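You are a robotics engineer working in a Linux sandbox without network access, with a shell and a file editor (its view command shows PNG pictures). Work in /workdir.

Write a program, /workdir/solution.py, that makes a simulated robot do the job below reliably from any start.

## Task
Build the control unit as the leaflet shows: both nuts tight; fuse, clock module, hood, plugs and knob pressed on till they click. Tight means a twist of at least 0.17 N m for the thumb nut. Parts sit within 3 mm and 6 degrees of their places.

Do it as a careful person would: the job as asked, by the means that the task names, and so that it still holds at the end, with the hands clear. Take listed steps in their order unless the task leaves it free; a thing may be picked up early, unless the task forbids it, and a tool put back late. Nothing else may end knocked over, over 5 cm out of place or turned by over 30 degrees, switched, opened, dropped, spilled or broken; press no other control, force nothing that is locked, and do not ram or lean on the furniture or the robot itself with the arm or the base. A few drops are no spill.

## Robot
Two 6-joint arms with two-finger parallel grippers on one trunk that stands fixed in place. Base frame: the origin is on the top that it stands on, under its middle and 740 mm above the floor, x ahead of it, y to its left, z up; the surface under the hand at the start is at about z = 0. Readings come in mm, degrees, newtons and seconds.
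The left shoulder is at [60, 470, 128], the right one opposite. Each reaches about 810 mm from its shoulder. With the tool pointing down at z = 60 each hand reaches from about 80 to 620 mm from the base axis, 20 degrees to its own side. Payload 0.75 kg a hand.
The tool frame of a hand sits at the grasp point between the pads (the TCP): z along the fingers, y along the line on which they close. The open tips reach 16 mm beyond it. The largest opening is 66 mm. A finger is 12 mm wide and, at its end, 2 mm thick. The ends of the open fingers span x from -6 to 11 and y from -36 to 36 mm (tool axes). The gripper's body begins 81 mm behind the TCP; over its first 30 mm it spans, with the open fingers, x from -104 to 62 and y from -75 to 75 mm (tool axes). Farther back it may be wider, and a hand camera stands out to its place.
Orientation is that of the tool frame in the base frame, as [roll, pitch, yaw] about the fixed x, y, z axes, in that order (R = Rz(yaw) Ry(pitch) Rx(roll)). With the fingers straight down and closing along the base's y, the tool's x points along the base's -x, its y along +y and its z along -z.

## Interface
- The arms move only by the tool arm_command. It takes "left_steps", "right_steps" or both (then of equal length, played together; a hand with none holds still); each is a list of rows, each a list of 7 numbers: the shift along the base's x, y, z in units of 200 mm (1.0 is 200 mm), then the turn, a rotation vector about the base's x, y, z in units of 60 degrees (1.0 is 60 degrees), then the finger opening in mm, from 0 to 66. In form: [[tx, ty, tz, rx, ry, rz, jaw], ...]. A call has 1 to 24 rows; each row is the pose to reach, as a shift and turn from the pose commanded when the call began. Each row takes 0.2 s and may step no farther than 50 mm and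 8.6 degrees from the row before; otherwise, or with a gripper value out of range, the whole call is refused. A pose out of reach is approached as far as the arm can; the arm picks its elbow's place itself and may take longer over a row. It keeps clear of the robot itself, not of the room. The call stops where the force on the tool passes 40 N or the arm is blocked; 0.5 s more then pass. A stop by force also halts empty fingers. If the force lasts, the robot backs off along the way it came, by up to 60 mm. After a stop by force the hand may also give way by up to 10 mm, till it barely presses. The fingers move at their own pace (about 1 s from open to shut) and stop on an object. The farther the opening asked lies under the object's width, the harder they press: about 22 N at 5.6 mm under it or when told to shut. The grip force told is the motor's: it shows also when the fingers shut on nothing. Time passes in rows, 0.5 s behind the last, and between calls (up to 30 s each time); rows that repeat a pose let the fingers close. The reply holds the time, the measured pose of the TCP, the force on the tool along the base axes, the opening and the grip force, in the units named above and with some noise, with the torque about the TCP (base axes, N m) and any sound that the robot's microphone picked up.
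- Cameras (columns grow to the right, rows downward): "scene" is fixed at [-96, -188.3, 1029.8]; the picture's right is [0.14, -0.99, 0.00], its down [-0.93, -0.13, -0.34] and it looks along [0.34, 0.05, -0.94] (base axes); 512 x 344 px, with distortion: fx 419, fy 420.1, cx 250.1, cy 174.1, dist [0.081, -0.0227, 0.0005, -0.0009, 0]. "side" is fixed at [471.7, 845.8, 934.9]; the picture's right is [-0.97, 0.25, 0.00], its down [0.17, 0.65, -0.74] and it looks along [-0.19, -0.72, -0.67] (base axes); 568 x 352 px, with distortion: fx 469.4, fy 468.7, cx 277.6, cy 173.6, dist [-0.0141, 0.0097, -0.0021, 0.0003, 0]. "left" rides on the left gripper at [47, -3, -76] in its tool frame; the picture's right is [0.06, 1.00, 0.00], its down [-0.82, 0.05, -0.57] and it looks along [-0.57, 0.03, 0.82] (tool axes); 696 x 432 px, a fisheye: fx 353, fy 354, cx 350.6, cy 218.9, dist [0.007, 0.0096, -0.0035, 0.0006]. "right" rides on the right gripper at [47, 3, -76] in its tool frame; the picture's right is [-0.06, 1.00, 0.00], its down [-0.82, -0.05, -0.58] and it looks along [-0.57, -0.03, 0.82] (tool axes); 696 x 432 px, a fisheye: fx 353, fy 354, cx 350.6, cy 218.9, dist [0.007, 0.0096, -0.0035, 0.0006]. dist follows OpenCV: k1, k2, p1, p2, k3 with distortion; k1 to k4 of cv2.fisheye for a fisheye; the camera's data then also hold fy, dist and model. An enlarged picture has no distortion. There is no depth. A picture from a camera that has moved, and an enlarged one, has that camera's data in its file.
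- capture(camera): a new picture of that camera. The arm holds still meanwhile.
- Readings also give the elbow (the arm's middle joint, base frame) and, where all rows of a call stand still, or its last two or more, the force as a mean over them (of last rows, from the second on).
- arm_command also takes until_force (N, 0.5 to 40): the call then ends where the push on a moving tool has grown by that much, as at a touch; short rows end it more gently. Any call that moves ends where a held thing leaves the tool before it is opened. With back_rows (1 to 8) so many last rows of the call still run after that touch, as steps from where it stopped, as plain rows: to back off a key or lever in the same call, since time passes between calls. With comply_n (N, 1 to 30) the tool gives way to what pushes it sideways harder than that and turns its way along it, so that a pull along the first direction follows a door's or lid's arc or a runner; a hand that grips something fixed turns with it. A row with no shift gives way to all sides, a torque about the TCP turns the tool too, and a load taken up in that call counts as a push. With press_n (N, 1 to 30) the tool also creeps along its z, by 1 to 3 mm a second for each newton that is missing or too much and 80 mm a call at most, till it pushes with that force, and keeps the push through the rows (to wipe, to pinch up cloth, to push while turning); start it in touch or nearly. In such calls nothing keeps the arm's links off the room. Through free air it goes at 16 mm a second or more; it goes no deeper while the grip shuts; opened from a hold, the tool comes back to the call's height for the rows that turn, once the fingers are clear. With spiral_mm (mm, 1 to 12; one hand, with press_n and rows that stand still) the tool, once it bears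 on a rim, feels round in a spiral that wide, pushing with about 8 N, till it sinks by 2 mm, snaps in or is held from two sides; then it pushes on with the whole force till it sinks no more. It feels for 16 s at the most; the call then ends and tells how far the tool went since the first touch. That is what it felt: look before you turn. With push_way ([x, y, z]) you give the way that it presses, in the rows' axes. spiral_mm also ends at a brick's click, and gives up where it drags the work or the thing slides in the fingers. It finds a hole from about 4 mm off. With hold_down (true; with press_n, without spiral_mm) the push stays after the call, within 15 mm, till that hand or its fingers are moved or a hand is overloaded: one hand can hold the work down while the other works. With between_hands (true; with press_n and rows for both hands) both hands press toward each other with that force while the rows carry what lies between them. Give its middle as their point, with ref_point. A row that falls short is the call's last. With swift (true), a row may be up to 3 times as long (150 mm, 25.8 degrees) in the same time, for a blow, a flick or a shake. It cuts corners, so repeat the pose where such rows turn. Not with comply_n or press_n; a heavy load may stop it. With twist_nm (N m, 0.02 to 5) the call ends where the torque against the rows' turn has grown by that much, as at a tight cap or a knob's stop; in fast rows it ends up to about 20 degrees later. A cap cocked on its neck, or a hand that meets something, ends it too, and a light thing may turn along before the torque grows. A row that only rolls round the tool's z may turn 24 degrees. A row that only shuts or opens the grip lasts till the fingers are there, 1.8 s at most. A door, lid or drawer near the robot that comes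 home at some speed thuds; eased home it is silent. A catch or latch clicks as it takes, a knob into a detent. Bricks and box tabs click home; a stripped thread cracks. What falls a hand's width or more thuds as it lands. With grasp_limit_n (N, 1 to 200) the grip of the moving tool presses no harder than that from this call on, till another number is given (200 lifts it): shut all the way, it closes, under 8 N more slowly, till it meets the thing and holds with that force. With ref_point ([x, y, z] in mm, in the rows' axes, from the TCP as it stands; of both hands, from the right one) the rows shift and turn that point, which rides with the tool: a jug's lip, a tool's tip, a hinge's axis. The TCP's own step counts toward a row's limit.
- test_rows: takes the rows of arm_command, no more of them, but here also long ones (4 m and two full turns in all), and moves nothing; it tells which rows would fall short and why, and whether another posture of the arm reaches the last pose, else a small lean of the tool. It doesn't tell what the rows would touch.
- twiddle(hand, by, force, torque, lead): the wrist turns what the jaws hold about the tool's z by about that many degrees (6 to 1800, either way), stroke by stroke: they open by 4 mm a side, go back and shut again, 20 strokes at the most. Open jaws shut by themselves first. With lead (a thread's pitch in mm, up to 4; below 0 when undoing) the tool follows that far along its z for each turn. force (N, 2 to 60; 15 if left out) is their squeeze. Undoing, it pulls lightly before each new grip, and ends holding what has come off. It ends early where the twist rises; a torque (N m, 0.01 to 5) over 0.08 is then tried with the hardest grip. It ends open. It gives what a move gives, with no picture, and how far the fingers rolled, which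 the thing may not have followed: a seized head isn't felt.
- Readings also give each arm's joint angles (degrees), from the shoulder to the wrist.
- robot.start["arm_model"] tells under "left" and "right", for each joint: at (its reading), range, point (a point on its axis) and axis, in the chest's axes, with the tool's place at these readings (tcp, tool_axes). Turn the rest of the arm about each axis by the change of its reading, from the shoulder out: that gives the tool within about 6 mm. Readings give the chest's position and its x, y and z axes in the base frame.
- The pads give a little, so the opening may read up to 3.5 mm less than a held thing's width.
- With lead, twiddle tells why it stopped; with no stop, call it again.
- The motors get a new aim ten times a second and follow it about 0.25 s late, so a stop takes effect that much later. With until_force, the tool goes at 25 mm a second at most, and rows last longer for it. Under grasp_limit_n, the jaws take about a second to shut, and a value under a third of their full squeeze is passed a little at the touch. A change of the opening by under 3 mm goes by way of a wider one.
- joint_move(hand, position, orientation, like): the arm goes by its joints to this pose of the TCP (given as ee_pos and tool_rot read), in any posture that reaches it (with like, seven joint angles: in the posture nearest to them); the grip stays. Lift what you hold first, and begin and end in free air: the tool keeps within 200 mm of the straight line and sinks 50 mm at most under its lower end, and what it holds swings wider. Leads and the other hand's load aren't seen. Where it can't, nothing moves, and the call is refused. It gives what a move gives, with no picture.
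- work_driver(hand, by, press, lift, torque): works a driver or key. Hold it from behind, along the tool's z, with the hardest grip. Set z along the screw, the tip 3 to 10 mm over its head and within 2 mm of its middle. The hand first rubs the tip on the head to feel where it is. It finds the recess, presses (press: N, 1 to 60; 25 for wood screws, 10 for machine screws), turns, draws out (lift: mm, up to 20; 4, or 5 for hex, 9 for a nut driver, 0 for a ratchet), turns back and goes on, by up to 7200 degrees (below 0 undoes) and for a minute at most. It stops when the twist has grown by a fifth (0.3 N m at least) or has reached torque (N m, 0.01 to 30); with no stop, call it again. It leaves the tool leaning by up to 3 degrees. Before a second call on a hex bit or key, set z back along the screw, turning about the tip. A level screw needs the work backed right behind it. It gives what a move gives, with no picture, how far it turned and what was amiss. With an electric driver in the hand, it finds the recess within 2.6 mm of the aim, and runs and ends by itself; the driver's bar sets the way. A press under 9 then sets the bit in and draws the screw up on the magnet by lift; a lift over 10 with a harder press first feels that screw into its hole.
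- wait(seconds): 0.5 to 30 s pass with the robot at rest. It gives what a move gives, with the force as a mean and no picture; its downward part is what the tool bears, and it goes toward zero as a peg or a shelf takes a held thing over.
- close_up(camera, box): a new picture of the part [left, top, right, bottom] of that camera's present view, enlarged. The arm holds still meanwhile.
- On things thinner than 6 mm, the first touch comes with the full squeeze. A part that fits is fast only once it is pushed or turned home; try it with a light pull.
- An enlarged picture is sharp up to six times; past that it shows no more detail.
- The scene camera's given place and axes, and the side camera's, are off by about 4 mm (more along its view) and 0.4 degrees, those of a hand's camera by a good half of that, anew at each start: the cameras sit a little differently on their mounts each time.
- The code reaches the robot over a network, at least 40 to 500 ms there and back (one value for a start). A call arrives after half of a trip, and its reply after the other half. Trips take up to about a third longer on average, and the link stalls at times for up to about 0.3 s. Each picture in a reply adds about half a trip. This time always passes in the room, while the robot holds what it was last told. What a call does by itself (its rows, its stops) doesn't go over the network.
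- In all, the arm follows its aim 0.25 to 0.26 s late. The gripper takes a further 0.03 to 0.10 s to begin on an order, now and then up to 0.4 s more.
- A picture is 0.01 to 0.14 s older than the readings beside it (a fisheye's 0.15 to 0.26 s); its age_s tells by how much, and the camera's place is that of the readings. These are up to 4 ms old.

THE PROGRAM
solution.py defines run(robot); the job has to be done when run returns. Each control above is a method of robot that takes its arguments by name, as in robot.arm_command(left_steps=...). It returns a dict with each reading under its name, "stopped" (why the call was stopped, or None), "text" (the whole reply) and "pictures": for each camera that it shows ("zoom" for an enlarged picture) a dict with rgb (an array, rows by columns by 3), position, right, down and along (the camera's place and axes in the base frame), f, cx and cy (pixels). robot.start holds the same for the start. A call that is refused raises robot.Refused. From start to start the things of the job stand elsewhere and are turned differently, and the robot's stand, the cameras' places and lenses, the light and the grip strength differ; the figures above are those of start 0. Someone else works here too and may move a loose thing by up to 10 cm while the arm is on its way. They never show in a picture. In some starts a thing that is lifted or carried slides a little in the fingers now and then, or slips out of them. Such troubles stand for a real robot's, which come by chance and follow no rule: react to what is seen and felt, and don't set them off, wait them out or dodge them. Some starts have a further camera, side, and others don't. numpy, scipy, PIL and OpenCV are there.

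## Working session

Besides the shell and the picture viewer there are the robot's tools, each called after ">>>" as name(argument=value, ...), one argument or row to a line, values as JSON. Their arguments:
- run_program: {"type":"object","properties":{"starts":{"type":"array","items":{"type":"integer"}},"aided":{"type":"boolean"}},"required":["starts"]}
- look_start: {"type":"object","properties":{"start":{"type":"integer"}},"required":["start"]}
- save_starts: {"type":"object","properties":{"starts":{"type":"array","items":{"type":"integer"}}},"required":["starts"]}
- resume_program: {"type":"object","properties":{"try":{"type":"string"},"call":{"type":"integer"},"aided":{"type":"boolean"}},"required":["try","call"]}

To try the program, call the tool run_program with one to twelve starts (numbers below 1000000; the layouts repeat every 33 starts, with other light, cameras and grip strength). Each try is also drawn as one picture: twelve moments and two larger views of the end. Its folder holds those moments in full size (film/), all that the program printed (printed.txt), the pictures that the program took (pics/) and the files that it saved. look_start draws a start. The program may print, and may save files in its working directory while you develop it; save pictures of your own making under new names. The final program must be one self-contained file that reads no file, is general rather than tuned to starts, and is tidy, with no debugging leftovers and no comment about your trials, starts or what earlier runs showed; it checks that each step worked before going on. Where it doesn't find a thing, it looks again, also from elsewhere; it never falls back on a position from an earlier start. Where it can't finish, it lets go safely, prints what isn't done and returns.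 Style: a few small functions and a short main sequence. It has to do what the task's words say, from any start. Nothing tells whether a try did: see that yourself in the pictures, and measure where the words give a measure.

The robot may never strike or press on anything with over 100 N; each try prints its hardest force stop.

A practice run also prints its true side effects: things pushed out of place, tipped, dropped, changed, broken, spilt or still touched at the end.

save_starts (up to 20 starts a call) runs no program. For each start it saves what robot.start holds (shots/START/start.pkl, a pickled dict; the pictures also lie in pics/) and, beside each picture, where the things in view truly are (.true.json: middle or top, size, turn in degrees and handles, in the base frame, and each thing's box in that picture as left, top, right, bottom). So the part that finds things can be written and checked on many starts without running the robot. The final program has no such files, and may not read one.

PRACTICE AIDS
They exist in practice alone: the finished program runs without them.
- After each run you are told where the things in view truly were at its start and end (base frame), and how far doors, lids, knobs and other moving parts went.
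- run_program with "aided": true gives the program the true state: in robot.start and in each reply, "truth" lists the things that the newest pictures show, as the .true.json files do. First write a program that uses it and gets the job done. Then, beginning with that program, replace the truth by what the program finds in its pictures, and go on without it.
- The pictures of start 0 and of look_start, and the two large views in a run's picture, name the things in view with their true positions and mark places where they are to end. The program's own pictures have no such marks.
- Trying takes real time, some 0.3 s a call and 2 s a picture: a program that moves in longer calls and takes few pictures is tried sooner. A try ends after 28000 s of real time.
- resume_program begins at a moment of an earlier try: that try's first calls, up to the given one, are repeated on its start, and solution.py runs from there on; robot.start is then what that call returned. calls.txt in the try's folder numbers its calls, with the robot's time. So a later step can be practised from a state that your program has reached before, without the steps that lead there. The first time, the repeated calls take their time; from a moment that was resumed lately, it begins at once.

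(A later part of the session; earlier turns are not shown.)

```bash
cd /workdir; cat src/e_fitting.py src/e_search.py src/f_arms.py
```

```text
# ---------------------------------------------------------------- fitting a shape to pictures

def likeness(tones, colours):
    """From 0 to 1, how well the tones agree with the colours, given by their numbers."""
    hue, saturation, value = np.moveaxis(cv2.cvtColor(tones, cv2.COLOR_RGB2HSV), -1, 0)
    middle, spread, dull, vivid, dim, bright = np.moveaxis(np.float32(list(COLOURS.values()))[colours], -1, 0)
    margins = [(spread - abs(wrap(hue - middle))) / 8, (saturation - dull) / 0.12, (vivid - saturation) / 0.12,
               (value - dim) / 0.3, (bright - value) / 0.4]
    return np.clip(0.5 + np.min(margins, axis=0), 0, 1)


def seen(thing, spots, view, cover, limit=700):
    """Those of the thing's spots that the view shows, and where they are."""
    spots = thing.shape.in_sight(spots, thing.own(view.eye), limit)
    points = apply(thing.pose, spots.points)
    free = view.shows(points)
    for other in [*view.cover, *cover]:
        if other is not thing:
            free[free] = ~other.hides(points[free], view.eye)
    return spots[free], points[free]


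def outward(thing, spots, eye):
    """For spots on edges, the direction across the edge and across the line of sight, away from their block."""
    across = unit(np.cross(spots.along, thing.own(eye) - spots.points))
    side = np.sign((across * thing.shape.normals[spots.faces].sum(1)).sum(1) + 1e-9)
    return across * side[:, None] @ thing.pose[:3, :3].T


def edge_offsets(view, spots, points, across, reach):
    """Looks across each edge for steps of colour: their offsets in mm, their strengths, and the width of a step."""
    start = view.pixels(points)
    way = view.pixels(points + 0.1 * across) * 10 - start * 10
    scale = np.median(np.linalg.norm(way, axis=1))
    step = max(reach / 12, 0.6 / scale)
    offsets = step * np.arange(-int(reach / step) - 4, int(reach / step) + 5)
    tones = view.tones(start[:, None] + offsets[:, None] * way[:, None], 0.8 * step * scale)
    shades = np.log(tones + 0.15)
    change = np.linalg.norm(shades[:, 2:] - shades[:, :-2], axis=2)
    before, peak, after = change[:, 1:-3], change[:, 2:-2], change[:, 3:-1]
    exact = offsets[3:-3] + step * 0.5 * (before - after) / np.minimum(before + after - 2 * peak, -1e-6)
    own = likeness(np.ascontiguousarray(tones[:, :-6]), spots.colours[:, None])
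    strength = ((peak > before) & (peak >= after)) * peak ** 2 / (peak ** 2 + 0.12 ** 2) * (0.4 + 0.6 * own)
    return np.clip(exact, -99, 99), strength, step


def fit(things, views, reach, cover=(), spread=(10, 10, 10, 15, 15, 15), axes=np.eye(4)):
    """The things, moved as one so that their edges meet those in the views, from up to reach mm away.

    The spread tells how far they may be off, in the given axes. All views but the last may be a little off too.
    """
    pivot, moved = shift(*things[0].centre), things
    frame = np.kron(np.eye(2), axes[:3, :3])
    trust = np.diag(np.full(6 + 2 * len(views), 0.5 ** -2))
    trust[:6, :6], trust[-2:, -2:] = frame @ np.diag(np.array(spread, float) ** -2) @ frame.T, 1e4 * np.eye(2)
    state = np.zeros(len(trust))
    for span in np.geomspace(reach, 0.8, 2 + int(np.log2(reach))):
        rows = []
        for (i, view), thing in itertools.product(enumerate(views), moved):
            spots, points = seen(thing, thing.shape.edges, view, [*cover, *moved])
            if len(points) >= 8:
                across, slope = outward(thing, spots, view.eye), np.zeros((len(points), len(state)))
                slope[:, :6] = np.c_[across, np.radians(np.cross(points - moved[0].centre, across))]
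                slope[:, 6 + 2 * i:8 + 2 * i] = across @ view.pose[:3, :2]
                slack = view.pose[:3, :2] @ state[6 + 2 * i:8 + 2 * i]
                offset, strength, step = edge_offsets(view, spots, points + slack, across, span)
                padding = ((0, 0), (0, 30 - offset.shape[1]))
                rows.append((slope, np.pad(offset, padding), np.pad(strength, padding), np.full(len(points), step)))
        if rows:
            state += agreeing_step(*map(np.concatenate, zip(*rows)), span, trust, state)
            moved = [thing.at(nudged(pivot, state[:6]) @ inverse(pivot) @ thing.pose) for thing in things]
    return moved


def agreeing_step(slope, offsets, strengths, steps, span, trust, state):
    """The step on which most edges agree, each choosing the nearest strong one of its offsets."""
    move, rows = np.zeros(len(state)), np.arange(len(slope))
    for width in np.geomspace(0.6 * span, 0.2 * span, 6):
        width = np.maximum(width, steps)
        appeal = strengths * np.exp(-0.5 * ((offsets - (slope @ move)[:, None]) / width[:, None]) ** 2)
        best = appeal.argmax(1)
        weight = appeal[rows, best] / (3 * width) ** 2
        move = np.linalg.solve(slope.T @ (slope * weight[:, None]) + trust,
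                               slope.T @ (weight * offsets[rows, best]) - trust @ state)
    return move


def outline(thing, views, cover=()):
    """From 0 to 1, how well the views bear out the thing's edges."""
    edges = [np.zeros(5)]
    for view in views:
        spots, points = seen(thing, thing.shape.edges, view, cover)
        if len(points) >= 8:
            offsets, strengths, step = edge_offsets(view, spots, points, outward(thing, spots, view.eye), 1.5)
            edges.append((strengths * np.exp(-0.5 * (offsets / max(0.5, 1.2 * step)) ** 2)).max(1))
    return np.concatenate(edges).mean()


def agreement(thing, views, cover=()):
    """From 0 to 1, how well the views bear out the thing's edges and colours."""
    colours = [np.zeros(5)]
    for view in views:
        spots, points = seen(thing, thing.shape.faces, view, cover, 400)
        if len(points) >= 8:
            colours.append(likeness(view.tones(view.pixels(points)[None], 1), spots.colours)[0][spots.colours > 0])
    return outline(thing, views, cover) * np.concatenate(colours).mean()


# ---------------------------------------------------------------- searching for a shape

MAP_STEP = 2
MAP = np.stack(np.meshgrid(np.arange(-20, 680, MAP_STEP), np.arange(-680, 440, MAP_STEP), [0.0], indexing='ij'), -1)[:, :, 0]
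ROUND = ('spacer', 'nut', 'knob')


def footprint(corners):
    """The cells of the map under the corners' outline."""
    outline = cv2.convexHull(np.int32(np.rint((corners[:, :2] - MAP[0, 0, :2]) / MAP_STEP)[:, ::-1]))
    return cv2.fillConvexPoly(np.zeros(MAP.shape[:2], np.uint8), outline, 1) > 0


def median(values, size):
    return cv2.medianBlur(np.uint8(np.clip(100 * values, 10, 255)), size) / np.float32(100)


def from_above(views, surface, cover=()):
    """A map of what lies at the points of the surface, from the steepest views of each, with the light evened out."""
    total, weights = 0, 1e-9
    coarse = surface[2::5, 2::5]
    for view in views:
        hidden = np.any([thing.hides(coarse.reshape(-1, 3), view.eye) for thing in [*view.cover, *cover]], axis=0)
        free = cv2.erode(np.float32(view.shows(coarse) & ~hidden.reshape(coarse.shape[:2])), None)
        weight = cv2.resize(free * np.float32(unit(view.eye - coarse)[..., 2].clip(0, 1) ** 10), MAP.shape[1::-1])[..., None]
        total, weights = total + weight * view.tones(view.pixels(surface), 1), weights + weight
    tones = np.where(weights > 1e-4, total / weights, 1).astype(np.float32)
    return tones / cv2.resize(median(tones[2::5, 2::5, 1], 33), MAP.shape[1::-1])[..., None]


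def signs(kind, tones):
    """From 0 to 1, how much each cell of a map looks like the thing."""
    if kind == 'spacer':
        return np.clip(3 * np.log(tones.min(2) / np.maximum(median(tones.min(2), 25), 0.95) + 1e-3), 0, 1)
    if kind == 'nut':
        return np.clip(2 * np.log(np.minimum(median(tones.max(2), 25), 1.05) / (tones.max(2) + 1e-3)), 0, 1)
    return likeness(tones, list(COLOURS).index('pale' if kind == 'hood' else SHAPES[kind].blocks[0][0]))


def patches(kind, maps, allowed):
    """Places and headings where a map shows a patch like the thing's first block, the likeliest first."""
    shape = SHAPES[kind]
    half = np.full(2, 0.45 * np.sort(shape.size)[1]) if shape.small else np.ptp(shape.blocks[0][1], axis=0)[:2] / 2
    reach = int((np.hypot(*half) + 16) / MAP_STEP)
    cells = MAP_STEP * np.stack(np.mgrid[-reach:reach + 1, -reach:reach + 1], -1)
    score, best = np.zeros((2, *allowed.shape))
    for likely in [np.float32(np.where(allowed, signs(kind, tones), 0.2)) for tones in maps]:
        for heading in [0] if shape.small else range(0, 180, 4):
            outside = np.linalg.norm(cells, axis=2) - half[0] if shape.small else (abs(cells @ turn(Z * heading)[:2, :2]) - half).max(2)
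            inner, ring = outside < 0, (outside > 6) & (outside < 12)
            match = cv2.filter2D(likely, -1, np.float32(inner / inner.sum() - ring / ring.sum()))
            score, best = np.maximum(match, score), np.where(match > score, heading, best)
    peaks = np.argwhere((score == cv2.dilate(score, np.ones((11, 11) if shape.small else (25, 25)))) & (score > 0.1) & (allowed | (not shape.small)))
    return [(MAP[i, j], best[i, j]) for i, j in sorted(peaks, key=lambda p: -score[tuple(p)])]


def attitudes(kind, heading=0, thorough=False):
    """The ways in which the thing may lie."""
    if not SHAPES[kind].small:
        leans = itertools.product((-20, -10, 0, 10, 20), (-9, 0, 9)) if 'board' in kind else [(0, 0)]
        return [turn(Z * (heading + back)) @ turn([roll, pitch, 0]) for roll, pitch in leans for back in (0, 180)]
    if kind in ROUND:
        tilts = range(0, 91 if kind == 'spacer' else 181, 18) if thorough or kind != 'spacer' else (0, 90)
        return [turn(Z * way) @ turn(X * tilt) for tilt in tilts
                for way in np.linspace(0, 360, int(18 * np.sin(np.radians(tilt))) + 1, endpoint=False)]
    rests = [(0, 0, 0), (90, 0, 0), (0, 90, 0), (180, 0, 0)]
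    if thorough:
        rests += [turn_ for tilt in (30, 60, 120) for turn_ in [(tilt, 0, 0), (0, tilt, 0)]] + [rotvec(turn(Y * lean) @ turn(X * 90)) for lean in (-35, 35)]
    return [turn(Z * way) @ turn(np.array(rest, float)) for rest in rests for way in range(0, 180 if rest[0] in (0, 180) and not rest[1] else 360, 15)]


class Cutout:
    """A square of a view around a place, with maps of its edges in six directions and of the shape's colours."""
    HALF = 52

    def __init__(self, view, place, scale, colours):
        self.view, self.place, self.scale, self.eye = view, place, scale, view.eye
        self.along = unit(place - self.eye)
        right = unit(np.cross(view.pose[:3, 1], self.along))
        self.axes = np.array([right, np.cross(self.along, right)])
        pixels = view.pixels(place + scale * np.stack(np.mgrid[-self.HALF:self.HALF, -self.HALF:self.HALF], -1) @ self.axes)
        tones = view.tones(pixels, 0.5 * np.linalg.norm(pixels[self.HALF, self.HALF] - pixels[self.HALF, self.HALF + 1]))
        slopes = np.gradient(np.log(tones + 0.15), axis=(0, 1))
        edges = [np.linalg.norm(np.cos(a) * slopes[0] + np.sin(a) * slopes[1], axis=2) for a in np.arange(6) * np.pi / 6]
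        edges = [e ** 4 / (np.max(edges, axis=0) ** 2 + 1e-6) / (np.max(edges, axis=0) ** 2 + 0.08 ** 2) for e in edges]
        self.edges = np.array([cv2.blur(cv2.dilate(np.float32(e), None), (2, 2)) for e in edges])
        self.colours = np.array([cv2.blur(likeness(tones, c), (3, 3)) if c in colours else tones[..., 0] for c in range(len(COLOURS))])

    def read(self, maps, layers, points, shifts):
        """For each shift of the points, the sum of what the maps hold under them."""
        rays = points - self.eye
        cells = (rays * ((self.place - self.eye) @ self.along / (rays @ self.along))[:, None]) @ self.axes.T / self.scale + self.HALF
        strides = [2 * self.HALF, 1]
        index = (np.rint(cells) @ strides + layers * maps[0].size).astype(int)
        return maps.take(index + (np.rint(shifts @ self.axes.T / self.scale) @ strides).astype(int)[:, None], mode='clip').sum(1)


def settled(thing, relief):
    """A small part that nearly lies on a face, or nearly rests on what is under it, brought to do so."""
    if not thing.shape.small:
        return thing
    down = thing.pose[:3, :3] @ np.where(abs(thing.pose[2, :3]) < 0.16, 0, thing.pose[2, :3])
    thing = thing.at(shift(*thing.centre) @ align(down, Z) @ shift(*-thing.centre) @ thing.pose)
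    clearance = thing.corners[:, 2] - relief.heights[relief.cells(thing.corners)]
    least = clearance[clearance > -5].min(initial=99)
    return thing.at(raised(thing.pose, -0.75 * least * (least < 5)))


def credit(thing, views, cover, relief):
    """The agreement, less for a small part that would stand askew, hang in the air or be sunk in something."""
    if not thing.shape.small:
        return agreement(thing, views, cover)
    points = apply(thing.pose, thing.shape.edges.points)
    clearance = (points[:, 2] - relief.heights[relief.cells(points)]).min()
    askew = 12 < angle(thing.pose[:3, 2], Z) % 90 < 78
    buried = thing.centre[2] < relief.heights[relief.cells(thing.centre[None])][0]
    return agreement(thing, views, cover) * (0.7 + 0.3 * np.exp(-(clearance / 3.5) ** 2)) * 0.85 ** askew * 0.4 ** buried


def search(kind, views, place, turns, cover, relief, keep=4):
    """Tries the thing at the turns, around a place and a little above it; gives the best credit and the thing there."""
    shape = SHAPES[kind]
    scale = max(0.65, shape.radius / 36)
    anchor = shape.centre if shape.small else shape.blocks[0][2].mean(0)
    steps, heights = 2.5 * scale * np.arange(-3, 4), np.arange(0, 17, 2) if shape.small or 'board' in kind else [0]
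    shifts = np.array(list(itertools.product(steps, steps, heights)))
    cutouts = [Cutout(view, place + Z * (shape.size[2] / 2 + np.mean(heights)), scale, set(shape.faces.colours)) for view in views]
    tried = []
    for turned in turns:
        pose = shift(*place) @ turned @ shift(*-anchor)
        pose = raised(pose, place[2] - apply(pose, shape.corners)[:, 2].min())
        sums, counts = np.zeros((2, len(shifts))), np.full((2, 1), 5)
        for cutout in cutouts:
            eye = apply(inverse(pose), cutout.eye)
            edges, faces = shape.in_sight(shape.edges, eye, 90), shape.in_sight(shape.faces, eye, 70)
            faces = faces[faces.colours > 0]
            way = edges.along @ pose[:3, :3].T @ cutout.axes.T
            layers = np.rint(np.arctan2(way[:, 0], -way[:, 1]) * 6 / np.pi) % 6
            sums += [cutout.read(cutout.edges, layers, apply(pose, edges.points), shifts),
                     cutout.read(cutout.colours, faces.colours, apply(pose, faces.points), shifts)]
            counts += [[len(edges.points)], [len(faces.points)]]
        score = (sums / counts).prod(0)
        tried.append((score.max(), shift(*shifts[score.argmax()]) @ pose))
    poses = [pose for _, pose in sorted(tried, key=lambda pair: -pair[0])]
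    upright = [pose for pose in poses[keep:] if pose[2, 2] > 0.999][:1]
    things = [fit([Thing(shape, pose, kind)], views, 4 * scale, cover)[0] for pose in poses[:keep] + upright]
    return max(((credit(thing, views, cover, relief), thing) for thing in things), key=lambda pair: pair[0])


def best_views(views, place, count=5):
    """Near and steep views that show the place, from differing sides."""
    def worth(view):
        sight = unit(view.eye - place)
        novelty = min([angle(sight, other.eye - place) for other in chosen] + [25])
        return novelty * sight[2] / np.linalg.norm(view.eye - place)

    around = place + 12 * np.array([X, Y, -X, -Y])
    chosen, views = [], [view for view in views if view.shows(around).all() and not view.cover[0].hides(around, view.eye).any()]
    while views and len(chosen) < count:
        chosen.insert(0, max(views, key=worth))
        views.remove(chosen[0])
    return chosen


def open_ground(kind, things):
    """The cells of the map where such a thing may lie. Only a coloured part is told from what stands on the foam."""
    taken = (MAP[..., 0] > 600) | (MAP[..., 1] > 340) | (MAP[..., 1] < (-560 if SHAPES[kind].small else -SIDE_LIMIT))
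    for thing in things:
        blocks = thing.shape.blocks
        if thing.kind in FURNITURE:
            blocks = blocks[1:] * (kind in ROUND and thing.kind == 'foam') if SHAPES[kind].small else blocks * (thing.kind != 'rack')
        for _, low, high in blocks:
            taken |= footprint(apply(thing.pose, np.vstack([low, high])))
    return cv2.dilate(np.uint8(taken), np.ones((3, 3))) == 0


# ---------------------------------------------------------------- arms

FRICTION = np.array([0.2, 0.25, 0.52, 0.17, 0.22, 0.25])  # degrees by which each joint trails its aim
SHOULDER_FRICTION = np.array([0, 0.0011, 0, 0, 0, 0])  # more for each mm of reach
SIDE_LIMIT = 660  # no part of an arm goes farther to the side
STRIDE, LONGEST_ROW = np.array([44, 7.8]), np.array([49.5, 8.5])  # shift and turn


def strides(start, end, stride):
    return (np.linalg.norm(gap(start, end).reshape(2, 3), axis=1) / stride).max()


class Trouble(Exception):
    """A step did not work."""


class Arm:
    """One arm with its camera. Poses going in and out are true ones, not readings."""

    def __init__(self, robot, side):
        self.robot, self.side, self.reply = robot, side, robot.start
        self.shoulder = np.array(robot.start['arm_model'][side]['point'][1]) + [0, 0, robot.start['chest position'][2]]
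        self.lens = robot.start['pictures'][side]
        self.mount = shift(47, 2.8 if side == 'right' else -2.8, -75.8)
        self.mount[:3, :3] = (inverse(self.reading) @ picture_axes(self.lens))[:3, :3]
        self.errors, self.ways, self.jaw, self.clicks = np.zeros(15), np.zeros(6), 66, 0
        self.held = self.origin = None  # the thing in the fingers, in the tool's axes, and the pose that it was taken from
        self.grey = None  # the bench's colour in this camera
        self.take_bearings()

    def read(self, name):
        return self.reply[f'{self.side}_{name}']

    @property
    def reading(self):
        pose = shift(*self.read('ee_pos'))
        pose[:3, :3] = Rotation.from_euler('xyz', self.read('tool_rot'), degrees=True).as_matrix()
        return pose

    @property
    def pose(self):
        return self.truly(self.reading, self.errors)

    @property
    def load(self):
        return self.read('contact_force')[2]

    @property
    def twist(self):
        return self.read('torque')[2]

    def reach(self, points):
        return np.linalg.norm((points - self.shoulder)[..., :2], axis=-1)

    def truly(self, reading, errors):
        return forward(self.shoulder + errors[12:], joints(self.shoulder, reading) + errors[:6])

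    def angles(self, pose):
        """What the joints read at a true pose."""
        return joints(self.shoulder + self.errors[12:], pose) - self.errors[:6]

    def camera(self, reading, errors):
        return self.truly(reading, errors) @ shift(*errors[6:9]) @ self.mount @ turn(errors[9:12])

    def ask(self, control, **options):
        reply = getattr(self.robot, control)(**options)
        self.clicks += reply['text'].count('snap')
        heard(reply)  #DBG
        return reply

    def call(self, control, **options):
        self.reply = self.ask(control, **options)

    def aim_for(self, q):
        """The command that brings the joints to q: each is aimed ahead by what friction holds it back."""
        self.ways, self.wanted = np.clip(self.ways + (q - self.wanted) / 0.04, -1, 1), q
        reach = 300 * (np.sin(np.radians(q[1] + 11)) + np.sin(np.radians(q[1] + q[2])))
        return forward(self.shoulder, q + 0.9 * self.ways * (FRICTION + SHOULDER_FRICTION * reach))

    def take_bearings(self):
        """Counts further moves from where the free arm has come to rest."""
        self.wanted = joints(self.shoulder, self.reading)
        self.aim = self.aim_for(self.wanted)

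    def play(self, aims, jaw=None, **options):
        """Sends the commands as rows; one that is too long becomes two."""
        self.jaw, poses = self.jaw if jaw is None else float(np.clip(jaw, 0, 66)), []
        for before, aim in zip([self.aim, *aims], aims):
            parts = int(strides(before, aim, LONGEST_ROW)) + 1
            poses += [nudged(before, gap(before, aim) * (part + 1) / parts) for part in range(parts)]
        for first in range(0, len(poses), 20):
            rows = [[*map(float, gap(self.aim, pose) / np.repeat([200, 60], 3)), self.jaw] for pose in poses[first:first + 20]]
            self.call('arm_command', **{f'{self.side}_steps': rows}, **options)
            self.aim = poses[first:first + 20][-1]
            if self.reply['stopped']:
                self.take_bearings()
                raise Trouble(f'the {self.side} arm was stopped: {self.reply["stopped"]}')

    def follow(self, route, jaw=None, stride=STRIDE):
        """Runs along route(0..1), given in joint angles, with a soft start and stop."""
        poses = [forward(self.shoulder, route(t)) for t in np.linspace(0, 1, 13)]
        rows = 12 * max(strides(a, b, stride) for a, b in zip(poses, poses[1:]))
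        pace = np.cumsum([0.5] + [1] * int(rows) + [0.4, 0.1])
        self.play([self.aim_for(route(t)) for t in pace / pace[-1]], jaw)
        self.take_bearings()

    def swing(self, pose, jaw=None):
        """Goes by the joints through free air."""
        start, end = self.wanted, self.angles(pose)
        self.follow(lambda t: start + t * (end - start), jaw)

    def slide(self, pose, jaw=None, speed=200):
        """Goes in a straight line through free air, at so many mm a second."""
        start = self.pose
        self.follow(lambda t: self.angles(nudged(start, t * gap(start, pose))), jaw, STRIDE * speed / 200)

    def shove(self, step, spin=0, speed=40):
        """Moves the aim on from where it is. What stops the tool feels about 2 N for each mm that is left."""
        pace = np.cumsum([0.5] + [1] * int(np.linalg.norm(step) / speed / 0.2) + [0.4, 0.1, 0])
        self.play([nudged(self.aim, t * np.r_[step, spin * Z]) for t in pace / pace[-1]])

    def roll(self, degrees, stride, **options):
        """Turns the last joint alone, by so much a row; tells whether that met resistance."""
        count = int(abs(degrees) / stride) + 1
        for rows in np.array_split(np.arange(count), count // 24 + 1):
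            turns = np.outer(rows - rows[0] + 1, self.aim[:3, 2]) * degrees / count
            self.call('arm_command', **{f'{self.side}_steps': [[0, 0, 0, *map(float, row / 60), self.jaw] for row in turns]}, **options)
            if self.reply['stopped'] or options and self.twist > 0.2:
                break
        self.take_bearings()
        return bool(self.reply['stopped']) or self.twist > 0.2

    def bear(self, height, force, stride=5):
        """Goes down till the tool is at that height, or bears with that force, or something clicks."""
        clicks = self.clicks
        for _ in range(12):
            left = self.pose[2, 3] - height
            if left < 0.6 or self.load > force or self.clicks > clicks:
                return
            self.shove(-Z * np.clip(left + 0.5, 2, stride), speed=5 * stride)
            log('  bear', self.pose[2, 3] - height, self.read('contact_force'))  #DBG

    def ease(self):
        """Stops pressing."""
        if self.load > 5:
            self.shove(Z * (self.load - 3) / 1.6)
        self.take_bearings()

    def creep(self, pose, steps):
        """Comes down to the pose in short steps, each making up for the last; gives how far aside it ends."""
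        held = self.held or Thing(SHAPES['spacer'], shift(*PAD))
        outward = (pose[:3, 3] - self.shoulder) * [1, 1, 0]
        sideways = np.cross(Z, unit(outward))
        for left in range(steps, -1, -1):
            miss = gap(self.pose @ held.pose, pose @ held.pose)
            if left:
                spin = -self.past_friction(5, -miss[5], np.degrees(0.3 / held.shape.radius), 1)
                step = miss[:3] - np.cross(np.radians(miss[5]) * (spin != 0) * Z, self.pose[:3, :3] @ held.pose[:3, 3])
                aside = self.past_friction(0, step @ sideways, 0.35, np.radians(np.linalg.norm(outward)))
                self.shove(aside * sideways + 0.6 * (step @ unit(outward)) * unit(outward) + Z * step[2] / left, spin, speed=60)
            log('  creep', miss, np.array([miss[:3] @ unit(outward), miss[:3] @ sideways]))  #DBG
        return np.linalg.norm(miss[:2]) + np.radians(abs(miss[5])) * held.shape.radius * 0.75

    def past_friction(self, joint, miss, tolerance, scale):
        """The shift of aim that makes up for a miss; the scale is what one degree of the joint does."""
        if abs(miss) < tolerance:
            return 0
        before, self.ways[joint] = self.ways[joint], np.sign(miss)
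        return miss + scale * FRICTION[joint] * (self.ways[joint] - before)

    def grip(self, jaw, **options):
        self.play([self.aim], jaw, **options)
        self.take_bearings()

    def view(self, picture):
        reading = picture_axes(picture) @ inverse(self.mount)
        reading[:3, 3] = self.reading[:3, 3]
        view, opening = View(picture, self.camera(reading, self.errors)), round(self.read('opening'))
        view.arm, view.reading, view.tool = self, reading, self.truly(reading, self.errors)
        view.jaw = opening  #DBG
        view.cover = [Thing(Solid(hand(opening + 4, opening - 2).blocks[4:]), view.tool)]
        view.cover += [self.held.at(view.tool @ self.held.pose)] if self.held else []
        return view

    def snapshot(self):
        return self.view(self.ask('capture', camera=self.side)['pictures'][self.side])

    def close_up(self, points, margin=1.2):
        """An enlarged picture that takes in the points."""
        pixels = View(self.lens, self.camera(self.reading, self.errors)).pixels(points)
        middle = (pixels.min(0) + pixels.max(0)) / 2
        half = np.clip(margin * np.ptp(pixels, axis=0).max() / 2, 60, 260)
        low = np.clip(middle - half, 0, LENS_SIZE - 40)
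        box = np.r_[low, np.clip(middle + half, low + 40, LENS_SIZE)]
        return self.view(self.ask('close_up', camera=self.side, box=[int(v) for v in box])['pictures']['zoom'])


def tool_pose(place, heading, pitch=0, roll=0):
    """The tool pointing down, with the camera looking toward the heading; pitch makes it look steeper."""
    return shift(*place) @ turn(Z * heading) @ turn(X * roll) @ turn(Y * pitch) @ DOWN


def reach_margin(arm, q):
    """How many degrees the joints keep from their ends, from a stretched elbow or wrist, and the elbow from the side."""
    elbow = arm.shoulder[1] + 300 * np.sin(np.radians(q[..., 1])) * np.sin(np.radians(q[..., 0]))
    return np.minimum(np.minimum(q - JOINT_RANGE[:, 0], JOINT_RANGE[:, 1] - q).min(-1), (SIDE_LIMIT - 30 - abs(elbow)) / 4)
```

```bash
cd /workdir; cat src/g_calibration.py src/h_survey.py src/i_planning.py
```

```text
# ---------------------------------------------------------------- calibration

# Joint offsets, the camera's shift and turn on its mount, the shoulder's shift.
ERROR_SPREAD = np.array([0.7, 0.4, 0.4, 3, 3, 3, 2.5, 2.5, 2.5, 0.25, 0.25, 0.25, 2, 2, 1.5])


def features(view, mask):
    grey = cv2.cvtColor(view.rgb, cv2.COLOR_RGB2GRAY)
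    keys, marks = cv2.SIFT_create(contrastThreshold=0.02, enable_precise_upscale=True).detectAndCompute(grey, mask)
    small = [i for i, key in enumerate(keys) if key.size < 12]
    return view.rays([keys[i].pt for i in small]), unit(np.sqrt(marks[small]))


def matches(first, second):
    likeness = first[1] @ second[1].T
    best, top = likeness.argmax(1), np.partition(likeness, -2, axis=1)[:, -2:]
    sure = (1 - top[:, 1] < 0.5 * (1 - top[:, 0])) & (likeness.argmax(0)[best] == np.arange(len(best)))
    return first[0][sure], second[0][best[sure]]


def clear_mask(views):
    """The pixels that the black fingers leave free."""
    brightest = np.max([view.rgb.max(2) for view in views], axis=0)
    free = cv2.GaussianBlur(brightest, (0, 0), 1.5) > 0.5 * np.median(brightest[:120])
    return cv2.erode(free.astype(np.uint8), np.ones((7, 7)))


def calibrate(arms, views):
    """Finds the joints' offsets and the cameras' mounts at which the rays to the same features meet; gives where they do."""
    masks = {arm: clear_mask([view for view in views if view.arm is arm]) for arm in arms}
    found = [features(view, masks[view.arm]) for view in views]
    pairs = [(i, j, *matches(found[i], found[j])) for i, j in itertools.combinations(range(len(views)), 2)]
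    pairs = [pair for pair in pairs if len(pair[2]) >= 8]

    def cameras(errors):
        return [view.arm.camera(view.reading, errors.reshape(len(arms), -1)[arms.index(view.arm)]) for view in views]

    def sights(errors):
        poses = cameras(errors)
        a = np.vstack([rays @ poses[i][:3, :3].T for i, _, rays, _ in pairs])
        b = np.vstack([rays @ poses[j][:3, :3].T for _, j, _, rays in pairs])
        eyes = np.repeat([[poses[i][:3, 3], poses[j][:3, 3]] for i, j, _, _ in pairs], [len(p[2]) for p in pairs], axis=0)
        return a, b, eyes[:, 0], eyes[:, 1] - eyes[:, 0]

    def misses(errors):
        a, b, _, t = sights(errors)
        across = np.cross(a, t)
        return 353 * (across * b).sum(1) / np.sqrt((across ** 2).sum(1) + (np.cross(b, t) ** 2).sum(1))

    spread = np.tile(ERROR_SPREAD, len(arms))
    errors = np.zeros(len(spread))
    for round_ in range(16):
        scale, miss = max(0.3, 25 * 0.67 ** round_), misses(errors)
        if round_ % 3 == 0:
            slope = np.array([(misses(errors + 1e-3 * d) - miss) / 1e-3 for d in np.eye(len(errors))]).T
        weight = 1 / (1 + (miss / scale) ** 2) ** 2 / (2 * scale) ** 2
        errors -= np.linalg.solve(slope.T @ (slope * weight[:, None]) + np.diag(spread ** -2.0),
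                                  slope.T @ (weight * miss) + errors / spread ** 2)
    if np.mean(abs(miss) < 1) < 0.3:
        raise Trouble('the pictures do not agree on where the arms are')
    for arm, own in zip(arms, errors.reshape(len(arms), -1)):
        arm.errors = own
    for view, pose in zip(views, cameras(errors)):
        view.pose, view.mask = pose, masks[view.arm]
        view.cover = [view.cover[0].at(view.arm.truly(view.reading, view.arm.errors))]
    print('calibration', errors.round(2).reshape(len(arms), -1), (abs(miss) < 0.6).sum(), len(miss))  #DBG
    a, b, eye, t = sights(errors)
    normal = np.cross(a, b)
    depth = (np.cross(t, b) * normal).sum(1) / (normal ** 2).sum(1)
    return (eye + depth[:, None] * a)[(abs(miss) < 0.7) & (np.linalg.norm(normal, axis=1) > 0.15) & (depth > 0)]


def bench_grey(views):
    """The colour that the bench has in these views."""
    grid, colours = MAP[35:235:4, 90:490:4].reshape(-1, 3), []
    for view in views:
        columns, rows = view.pixels(grid[view.shows(grid) & (unit(view.eye - grid)[:, 2] > 0.62)]).astype(int).T
        colours.append(view.rgb[rows, columns][view.mask[rows, columns] > 0])
    return np.median(np.vstack(colours), axis=0)


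# ---------------------------------------------------------------- survey

PARKED = {'left': (300, 380, 230, -20, 0, 0), 'right': (300, -380, 230, 20, 0, 0)}
SURVEY = {
    'left': [(310, 220, 240, 80, 35, -20), (320, 110, 260, 50, 35, -10), (220, 60, 250, 0, 30, -20), (340, 110, 240, -50, 5, 10),
             (310, 180, 260, -90, 25, 10), (380, 50, 260, 170, 35, 0), (280, 20, 250, 165, 25, 10), (250, 200, 210, -150, 25, 0),
             (380, 280, 220, -60, 10, 0)],
    'right': [(320, -330, 250, 60, 20, 0), (350, -370, 250, 150, 35, 0), (240, -270, 260, -170, 35, 0), (290, -50, 260, -170, 35, -10),
              (300, -50, 230, -40, 30, -10), (240, -300, 240, 20, 30, 10), (180, -280, 260, 10, 20, -15), (300, -460, 260, -140, 35, 10),
              (400, -380, 240, -120, 30, 10)],
}
# The heights at which a kind is looked for, and at how many places.
SOUGHT = {'hood': ([70], 5), 'rack': ([8], 3), 'fuse': ([5], 2), 'nut': ([13], 8), 'spacer': ([13, 22], 12)}


def park(arm):
    arm.swing(tool_pose(PARKED[arm.side][:3], *PARKED[arm.side][3:]))


def survey(arms, aside):
    """Pictures of the whole bench from both hands."""
    views = []
    for arm in arms:
        park(arm)
    for arm in arms:
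        for station in SURVEY[arm.side]:
            arm.swing(tool_pose(station[:3] + aside, *station[3:]), jaw=66)
            arm.call('wait', seconds=0.5)
            views.append(arm.snapshot())
        park(arm)
    return views


def leaflets(points):
    """The two sheets that lean back behind the work, side by side, from the features seen on them."""
    points = points[(points[:, 0] > 460) & (points[:, 2] > 32)]
    tall = np.sort(points[points[:, 2] > 85, 1])
    between = tall[2:-2][np.diff(tall[2:-2]).argmax():][:2].mean()
    for side in (-1, 1):
        x, y, z = points[side * (points[:, 1] - between) > 0].T
        feet = np.c_[x - z * np.tan(np.radians(30)), y, 0 * z]
        poses = [shift(*foot) @ turn(Z * heading) for foot in feet[::len(feet) // 30 + 1] for heading in range(-15, 16)]
        pose = max(poses, key=lambda pose: (abs(apply(inverse(pose), feet)[:, 0]) < 3).sum())
        across, along, _ = apply(inverse(pose), feet).T
        yield Thing(SHAPES['leaflet'], pose @ shift(0, side * (np.sort(side * along[abs(across) < 3])[1] + 200), 0), 'leaflet')


def candidates(kinds, views, known, level):
    """The credit and the thing at each of the likeliest places for one of these kinds."""
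    relief, tall = Relief(known), [thing for thing in known if thing.shape.size[2] > 75]
    furniture = Relief([thing for thing in known if thing.kind in FURNITURE])
    surface = MAP + Z * np.minimum(furniture.heights[furniture.cells(MAP.reshape(-1, 3))], 14).reshape(*MAP.shape[:2], 1)
    for sought in set(kinds) - {'knob'} | ({'nut', 'spacer'} if 'knob' in kinds else set()):
        heights, count = SOUGHT.get(sought, ([13], 2))
        maps = [from_above(views, (surface if SHAPES[sought].small else MAP + Z * level) + Z * height, tall) for height in heights]
        for place, heading in patches(sought, maps, open_ground(sought, known))[:count]:
            near = best_views(views, place + Z * (level + heights[0]))
            for kind in set(kinds) & {sought, 'knob' * (sought in ROUND)} if len(near) > 1 else []:
                score, thing = search(kind, near, place + Z * level, attitudes(kind, heading), known, relief)
                yield score, settled(thing, relief)


def take_stock(views, wanted, known, doubted=(), level=0):
    """Finds things of the wanted kinds among the known ones: the large one by one, then the small, the surest first."""
    def near(thing, others):
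        return sum(np.linalg.norm(thing.centre - other.centre) < 12 for other in others)

    found, wanted = [], list(wanted)
    for kinds in [[kind] for kind in wanted if not SHAPES[kind].small] + [[kind for kind in wanted if SHAPES[kind].small]]:
        rated = [pair for pair in candidates(kinds, views, known + found, level) if pair[0] > 0.15]
        for score, thing in sorted(rated, key=lambda pair: -pair[0] / (1 + near(pair[1], [t for t in doubted if t.kind == pair[1].kind]))):
            thing.dbg = (score, not near(thing, known + found) and thing.kind in wanted); take_stock.__dict__.setdefault('found', []).append((score, thing))  #DBG
            if thing.kind in wanted and not near(thing, known + found):
                found.append(thing)
                wanted.remove(thing.kind)
    return found


# ---------------------------------------------------------------- planning a move

# Where a part may be pinched: the point, the direction of closing (none for any diameter) and the width; the two best first.
GRIPS = {
    'supply board': [((-32, 3, 10), X, 23.7), ((-32, 3, 10), Y, 21.8)],
    'logic board': [((38, 6, 9.5), X, 15.8), ((38, 6, 9.5), Y, 18.4), ((4, 3, 7.3), Y, 10.8)],
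    'display board': [((-15, 1.6, 12), Y, 37.9)],
    'hood': [((x, 0, 64), Y, 58) for x in (0, -25, 25)],
    'spacer': [((0, 0, 14), None, 14), ((0, 0, 11), Z, 22)],
    'nut': [((0, 0, 10), None, 23.8)],
    'knob': [((0, 0, 9), None, 21.7), ((0, 0, 8), Z, 16)],
    'fuse': [((0, 0, 15), X, 18.7), ((0, 0, 15), Y, 4.8), ((0, 0, 1), X, 14.3), ((4.6, 0, 9.7), Z, 18.6), ((-4.6, 0, 9.7), Z, 18.6)],
    'clock module': [((0, 0, 14), Y, 13.5), ((0, 0, 14), X, 23.4)],
    'green plug': [((0, 0, 19.5), Y, 12.6), ((0, 0, 19.5), X, 23.6)],
    'orange plug': [((0, 0, 19.5), Y, 12.6), ((0, 0, 19.5), X, 18.5)],
}
PAD = np.array([3.4, 0, 10.5])  # in the tool's axes; the pad reaches 5 mm farther to the tip and to each side
TILTS = (0, 12, 25, 35, 45, 55, 70, 90, 110, 125, 135, 145, 160, 180)
STEEPEST, TRAVEL_HEIGHT = 57, 120
STAND = 100  # the radius of an arm's stand
PICKING_REACH, FITTING_REACH = 650, 600  # farther out an arm is too unsteady


@dataclass
class Grasp:
    """The tool's pose in the axes of the thing that it holds."""
    arm: Arm
    pose: np.ndarray
    width: float
    opening: float
    cost: float


class Relief:
    """How high things stand on the bench, mm by mm."""
    CORNER, SIZE = np.array([-200, -800]), (1000, 1650)

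    def __init__(self, things):
        self.heights = np.zeros(self.SIZE, np.float32)
        self.heights[:, abs(np.arange(self.SIZE[1]) + self.CORNER[1]) > SIDE_LIMIT] = 999
        for corner, tops in [thing.relief for thing in things]:
            i, j = corner - self.CORNER
            part = self.heights[i:i + tops.shape[0], j:j + tops.shape[1]]
            np.maximum(part, tops, out=part)
        self.widened = functools.cache(lambda spare, heights=self.heights: cv2.dilate(heights, np.ones((2 * spare + 1,) * 2)))

    def cells(self, points):
        return tuple(np.clip(np.rint(points[:, :2] - self.CORNER), 0, np.array(self.SIZE) - 1).astype(int).T)

    def clears(self, points, spare):
        """Whether the points can come straight down to where they are, with so many mm to spare on all sides."""
        return (points[:, 2] - self.widened(max(spare, 0))[self.cells(points)]).min() > min(spare, 0)


def spins(kind):
    """The turns after which a part looks the same."""
    ends = [np.eye(4), shift(0, 0, 22) @ turn(Y * 180)] if kind == 'spacer' else [np.eye(4)]
    step = 15 if kind in ROUND else 180 if SHAPES[kind].small else 360
    return np.array([turn(Z * spin) @ end for spin in range(0, 360, step) for end in ends])


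def lean(tools):
    """How awkwardly the tool leans."""
    tilt = angle(tools[..., :3, 2], -Z)
    return np.where(tilt < STEEPEST, tilt / 15 + 12 * abs(tools[..., 2, 1]), np.inf)


def strain(arm, tools, start):
    """A cost for running the joints near their ends or far from the angles at the start, and the hand near its stand."""
    q = arm.angles(tools)
    margin = np.minimum(reach_margin(arm, q), reach_margin(arm, arm.angles(raised(tools, 40))))
    hull = hand_points(66, 66)[::61] @ tools[:, :2, :3].transpose(0, 2, 1) + tools[:, None, :2, 3]
    margin = np.minimum(margin, (np.linalg.norm(hull - arm.shoulder[:2], axis=2).min(1) - STAND) / 2)
    return np.where(margin > 3, 12 / np.maximum(margin, 3) + abs(q - start).max(-1) / 150, np.inf)


@functools.cache
def pinches(kind):
    """Poses of the tool, in the part's axes, that pinch it, with the widths and the costs."""
    tilts = [tilt for tilt in range(-179, 181) if abs(tilt) in TILTS[:None if SHAPES[kind].small else 3]]
    found = []
    for rank, (point, closing, width) in enumerate(GRIPS[kind]):
        across = [turn(Z * spin)[:3, 1] for spin in range(0, 360, 15)] if closing is None else [closing, -closing]
        for way, tilt in itertools.product(across, tilts):
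            found.append((shift(*point) @ align(Y, way) @ turn(Y * tilt) @ DOWN @ shift(*-PAD), width, 3 * (rank > 1 or kind == 'hood' and rank > 0)))
    return tuple(map(np.array, zip(*found)))


def grasps(thing, arms, relief, spare):
    """The ways to pick the thing up with so much room to spare, the handiest first."""
    poses, widths, costs = pinches(thing.kind)
    up, floor, found = thing.pose[2, :3], thing.corners[:, 2].min(), []
    tools = thing.pose @ turn(Z * np.degrees(np.arctan2(up[1], up[0])) * (thing.kind in ROUND)) @ poses
    costs = costs + lean(tools) + np.array([strain(arm, tools, arm.wanted) for arm in arms])
    for i in np.flatnonzero((costs.min(0) < np.inf) & (abs(tools[:, 2, 1]) < 0.6)):
        for margin, extra in itertools.product((12, 7), (0, 0.9, 2, 4)):
            opening = min(widths[i] + margin, 66)
            points = apply(tools[i], hand_points(opening, widths[i]))
            lift = max(floor + 0.6 - points[:, 2].min(), 0) + extra
            if lift * abs(tools[i, 2, :3]).max() < 4.5 and relief.clears(points + Z * lift, spare):
                pose = inverse(thing.pose) @ raised(tools[i], lift)
                found += [Grasp(arm, pose, widths[i], opening, cost + extra / 3 + 9 / margin)
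                          for arm, cost in zip(arms, costs[:, i]) if cost < np.inf]
                break
    return sorted(found, key=lambda grasp: grasp.cost)


def moves(thing, options, relief, spare):
    """The grasps and poses to leave the thing at that the hand has room for, the cheapest first.

    Each option is a grasp with a stack of poses and their costs.
    """
    rated = []
    for grasp, poses, costs in options:
        tools = poses @ grasp.pose
        costs = costs + grasp.cost + 1.5 * lean(tools) + strain(grasp.arm, tools, grasp.arm.angles(thing.pose @ grasp.pose))
        rated += [(cost, grasp, pose) for cost, pose in zip(costs, poses) if cost < np.inf]
    for _, grasp, pose in sorted(rated, key=lambda option: option[0])[:3000]:
        if relief.clears(apply(pose @ grasp.pose, hand_points(grasp.width + 6, grasp.width)), spare):
            yield grasp, pose


def turns_left(kind, up):
    """How many quarter turns a part that rests with this direction up still needs."""
    tilt = angle(up, Z)
    return round((abs(tilt - 90) if kind == 'fuse' else min(tilt, 180 - tilt) if kind == 'spacer' else tilt) / 90)


def settings_down(thing, ways, spots):
    """Ways to lay the thing on a free spot, the more upright the better."""
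    for grasp in ways:
        side = np.cross(grasp.pose[:3, 1], Z)
        ups = [Y, -Y] if thing.kind == 'fuse' else [Z, -Z, side, -side] if thing.shape.small else [Z]
        for up in ups if abs(grasp.pose[2, 1]) < 0.5 or thing.kind == 'fuse' else [-grasp.pose[:3, 2]]:
            if angle(up, -grasp.pose[:3, 2]) < STEEPEST:
                rest = align(up, Z) @ shift(*-thing.shape.centre)
                poses = turn(np.arange(0, 360, 30)[:, None] * Z) @ raised(rest, -thing.at(rest).corners[:, 2].min())
                yield from ((grasp, shift(*spot) @ poses, 20 * turns_left(thing.kind, up) + i / 3) for i, spot in enumerate(spots))
```

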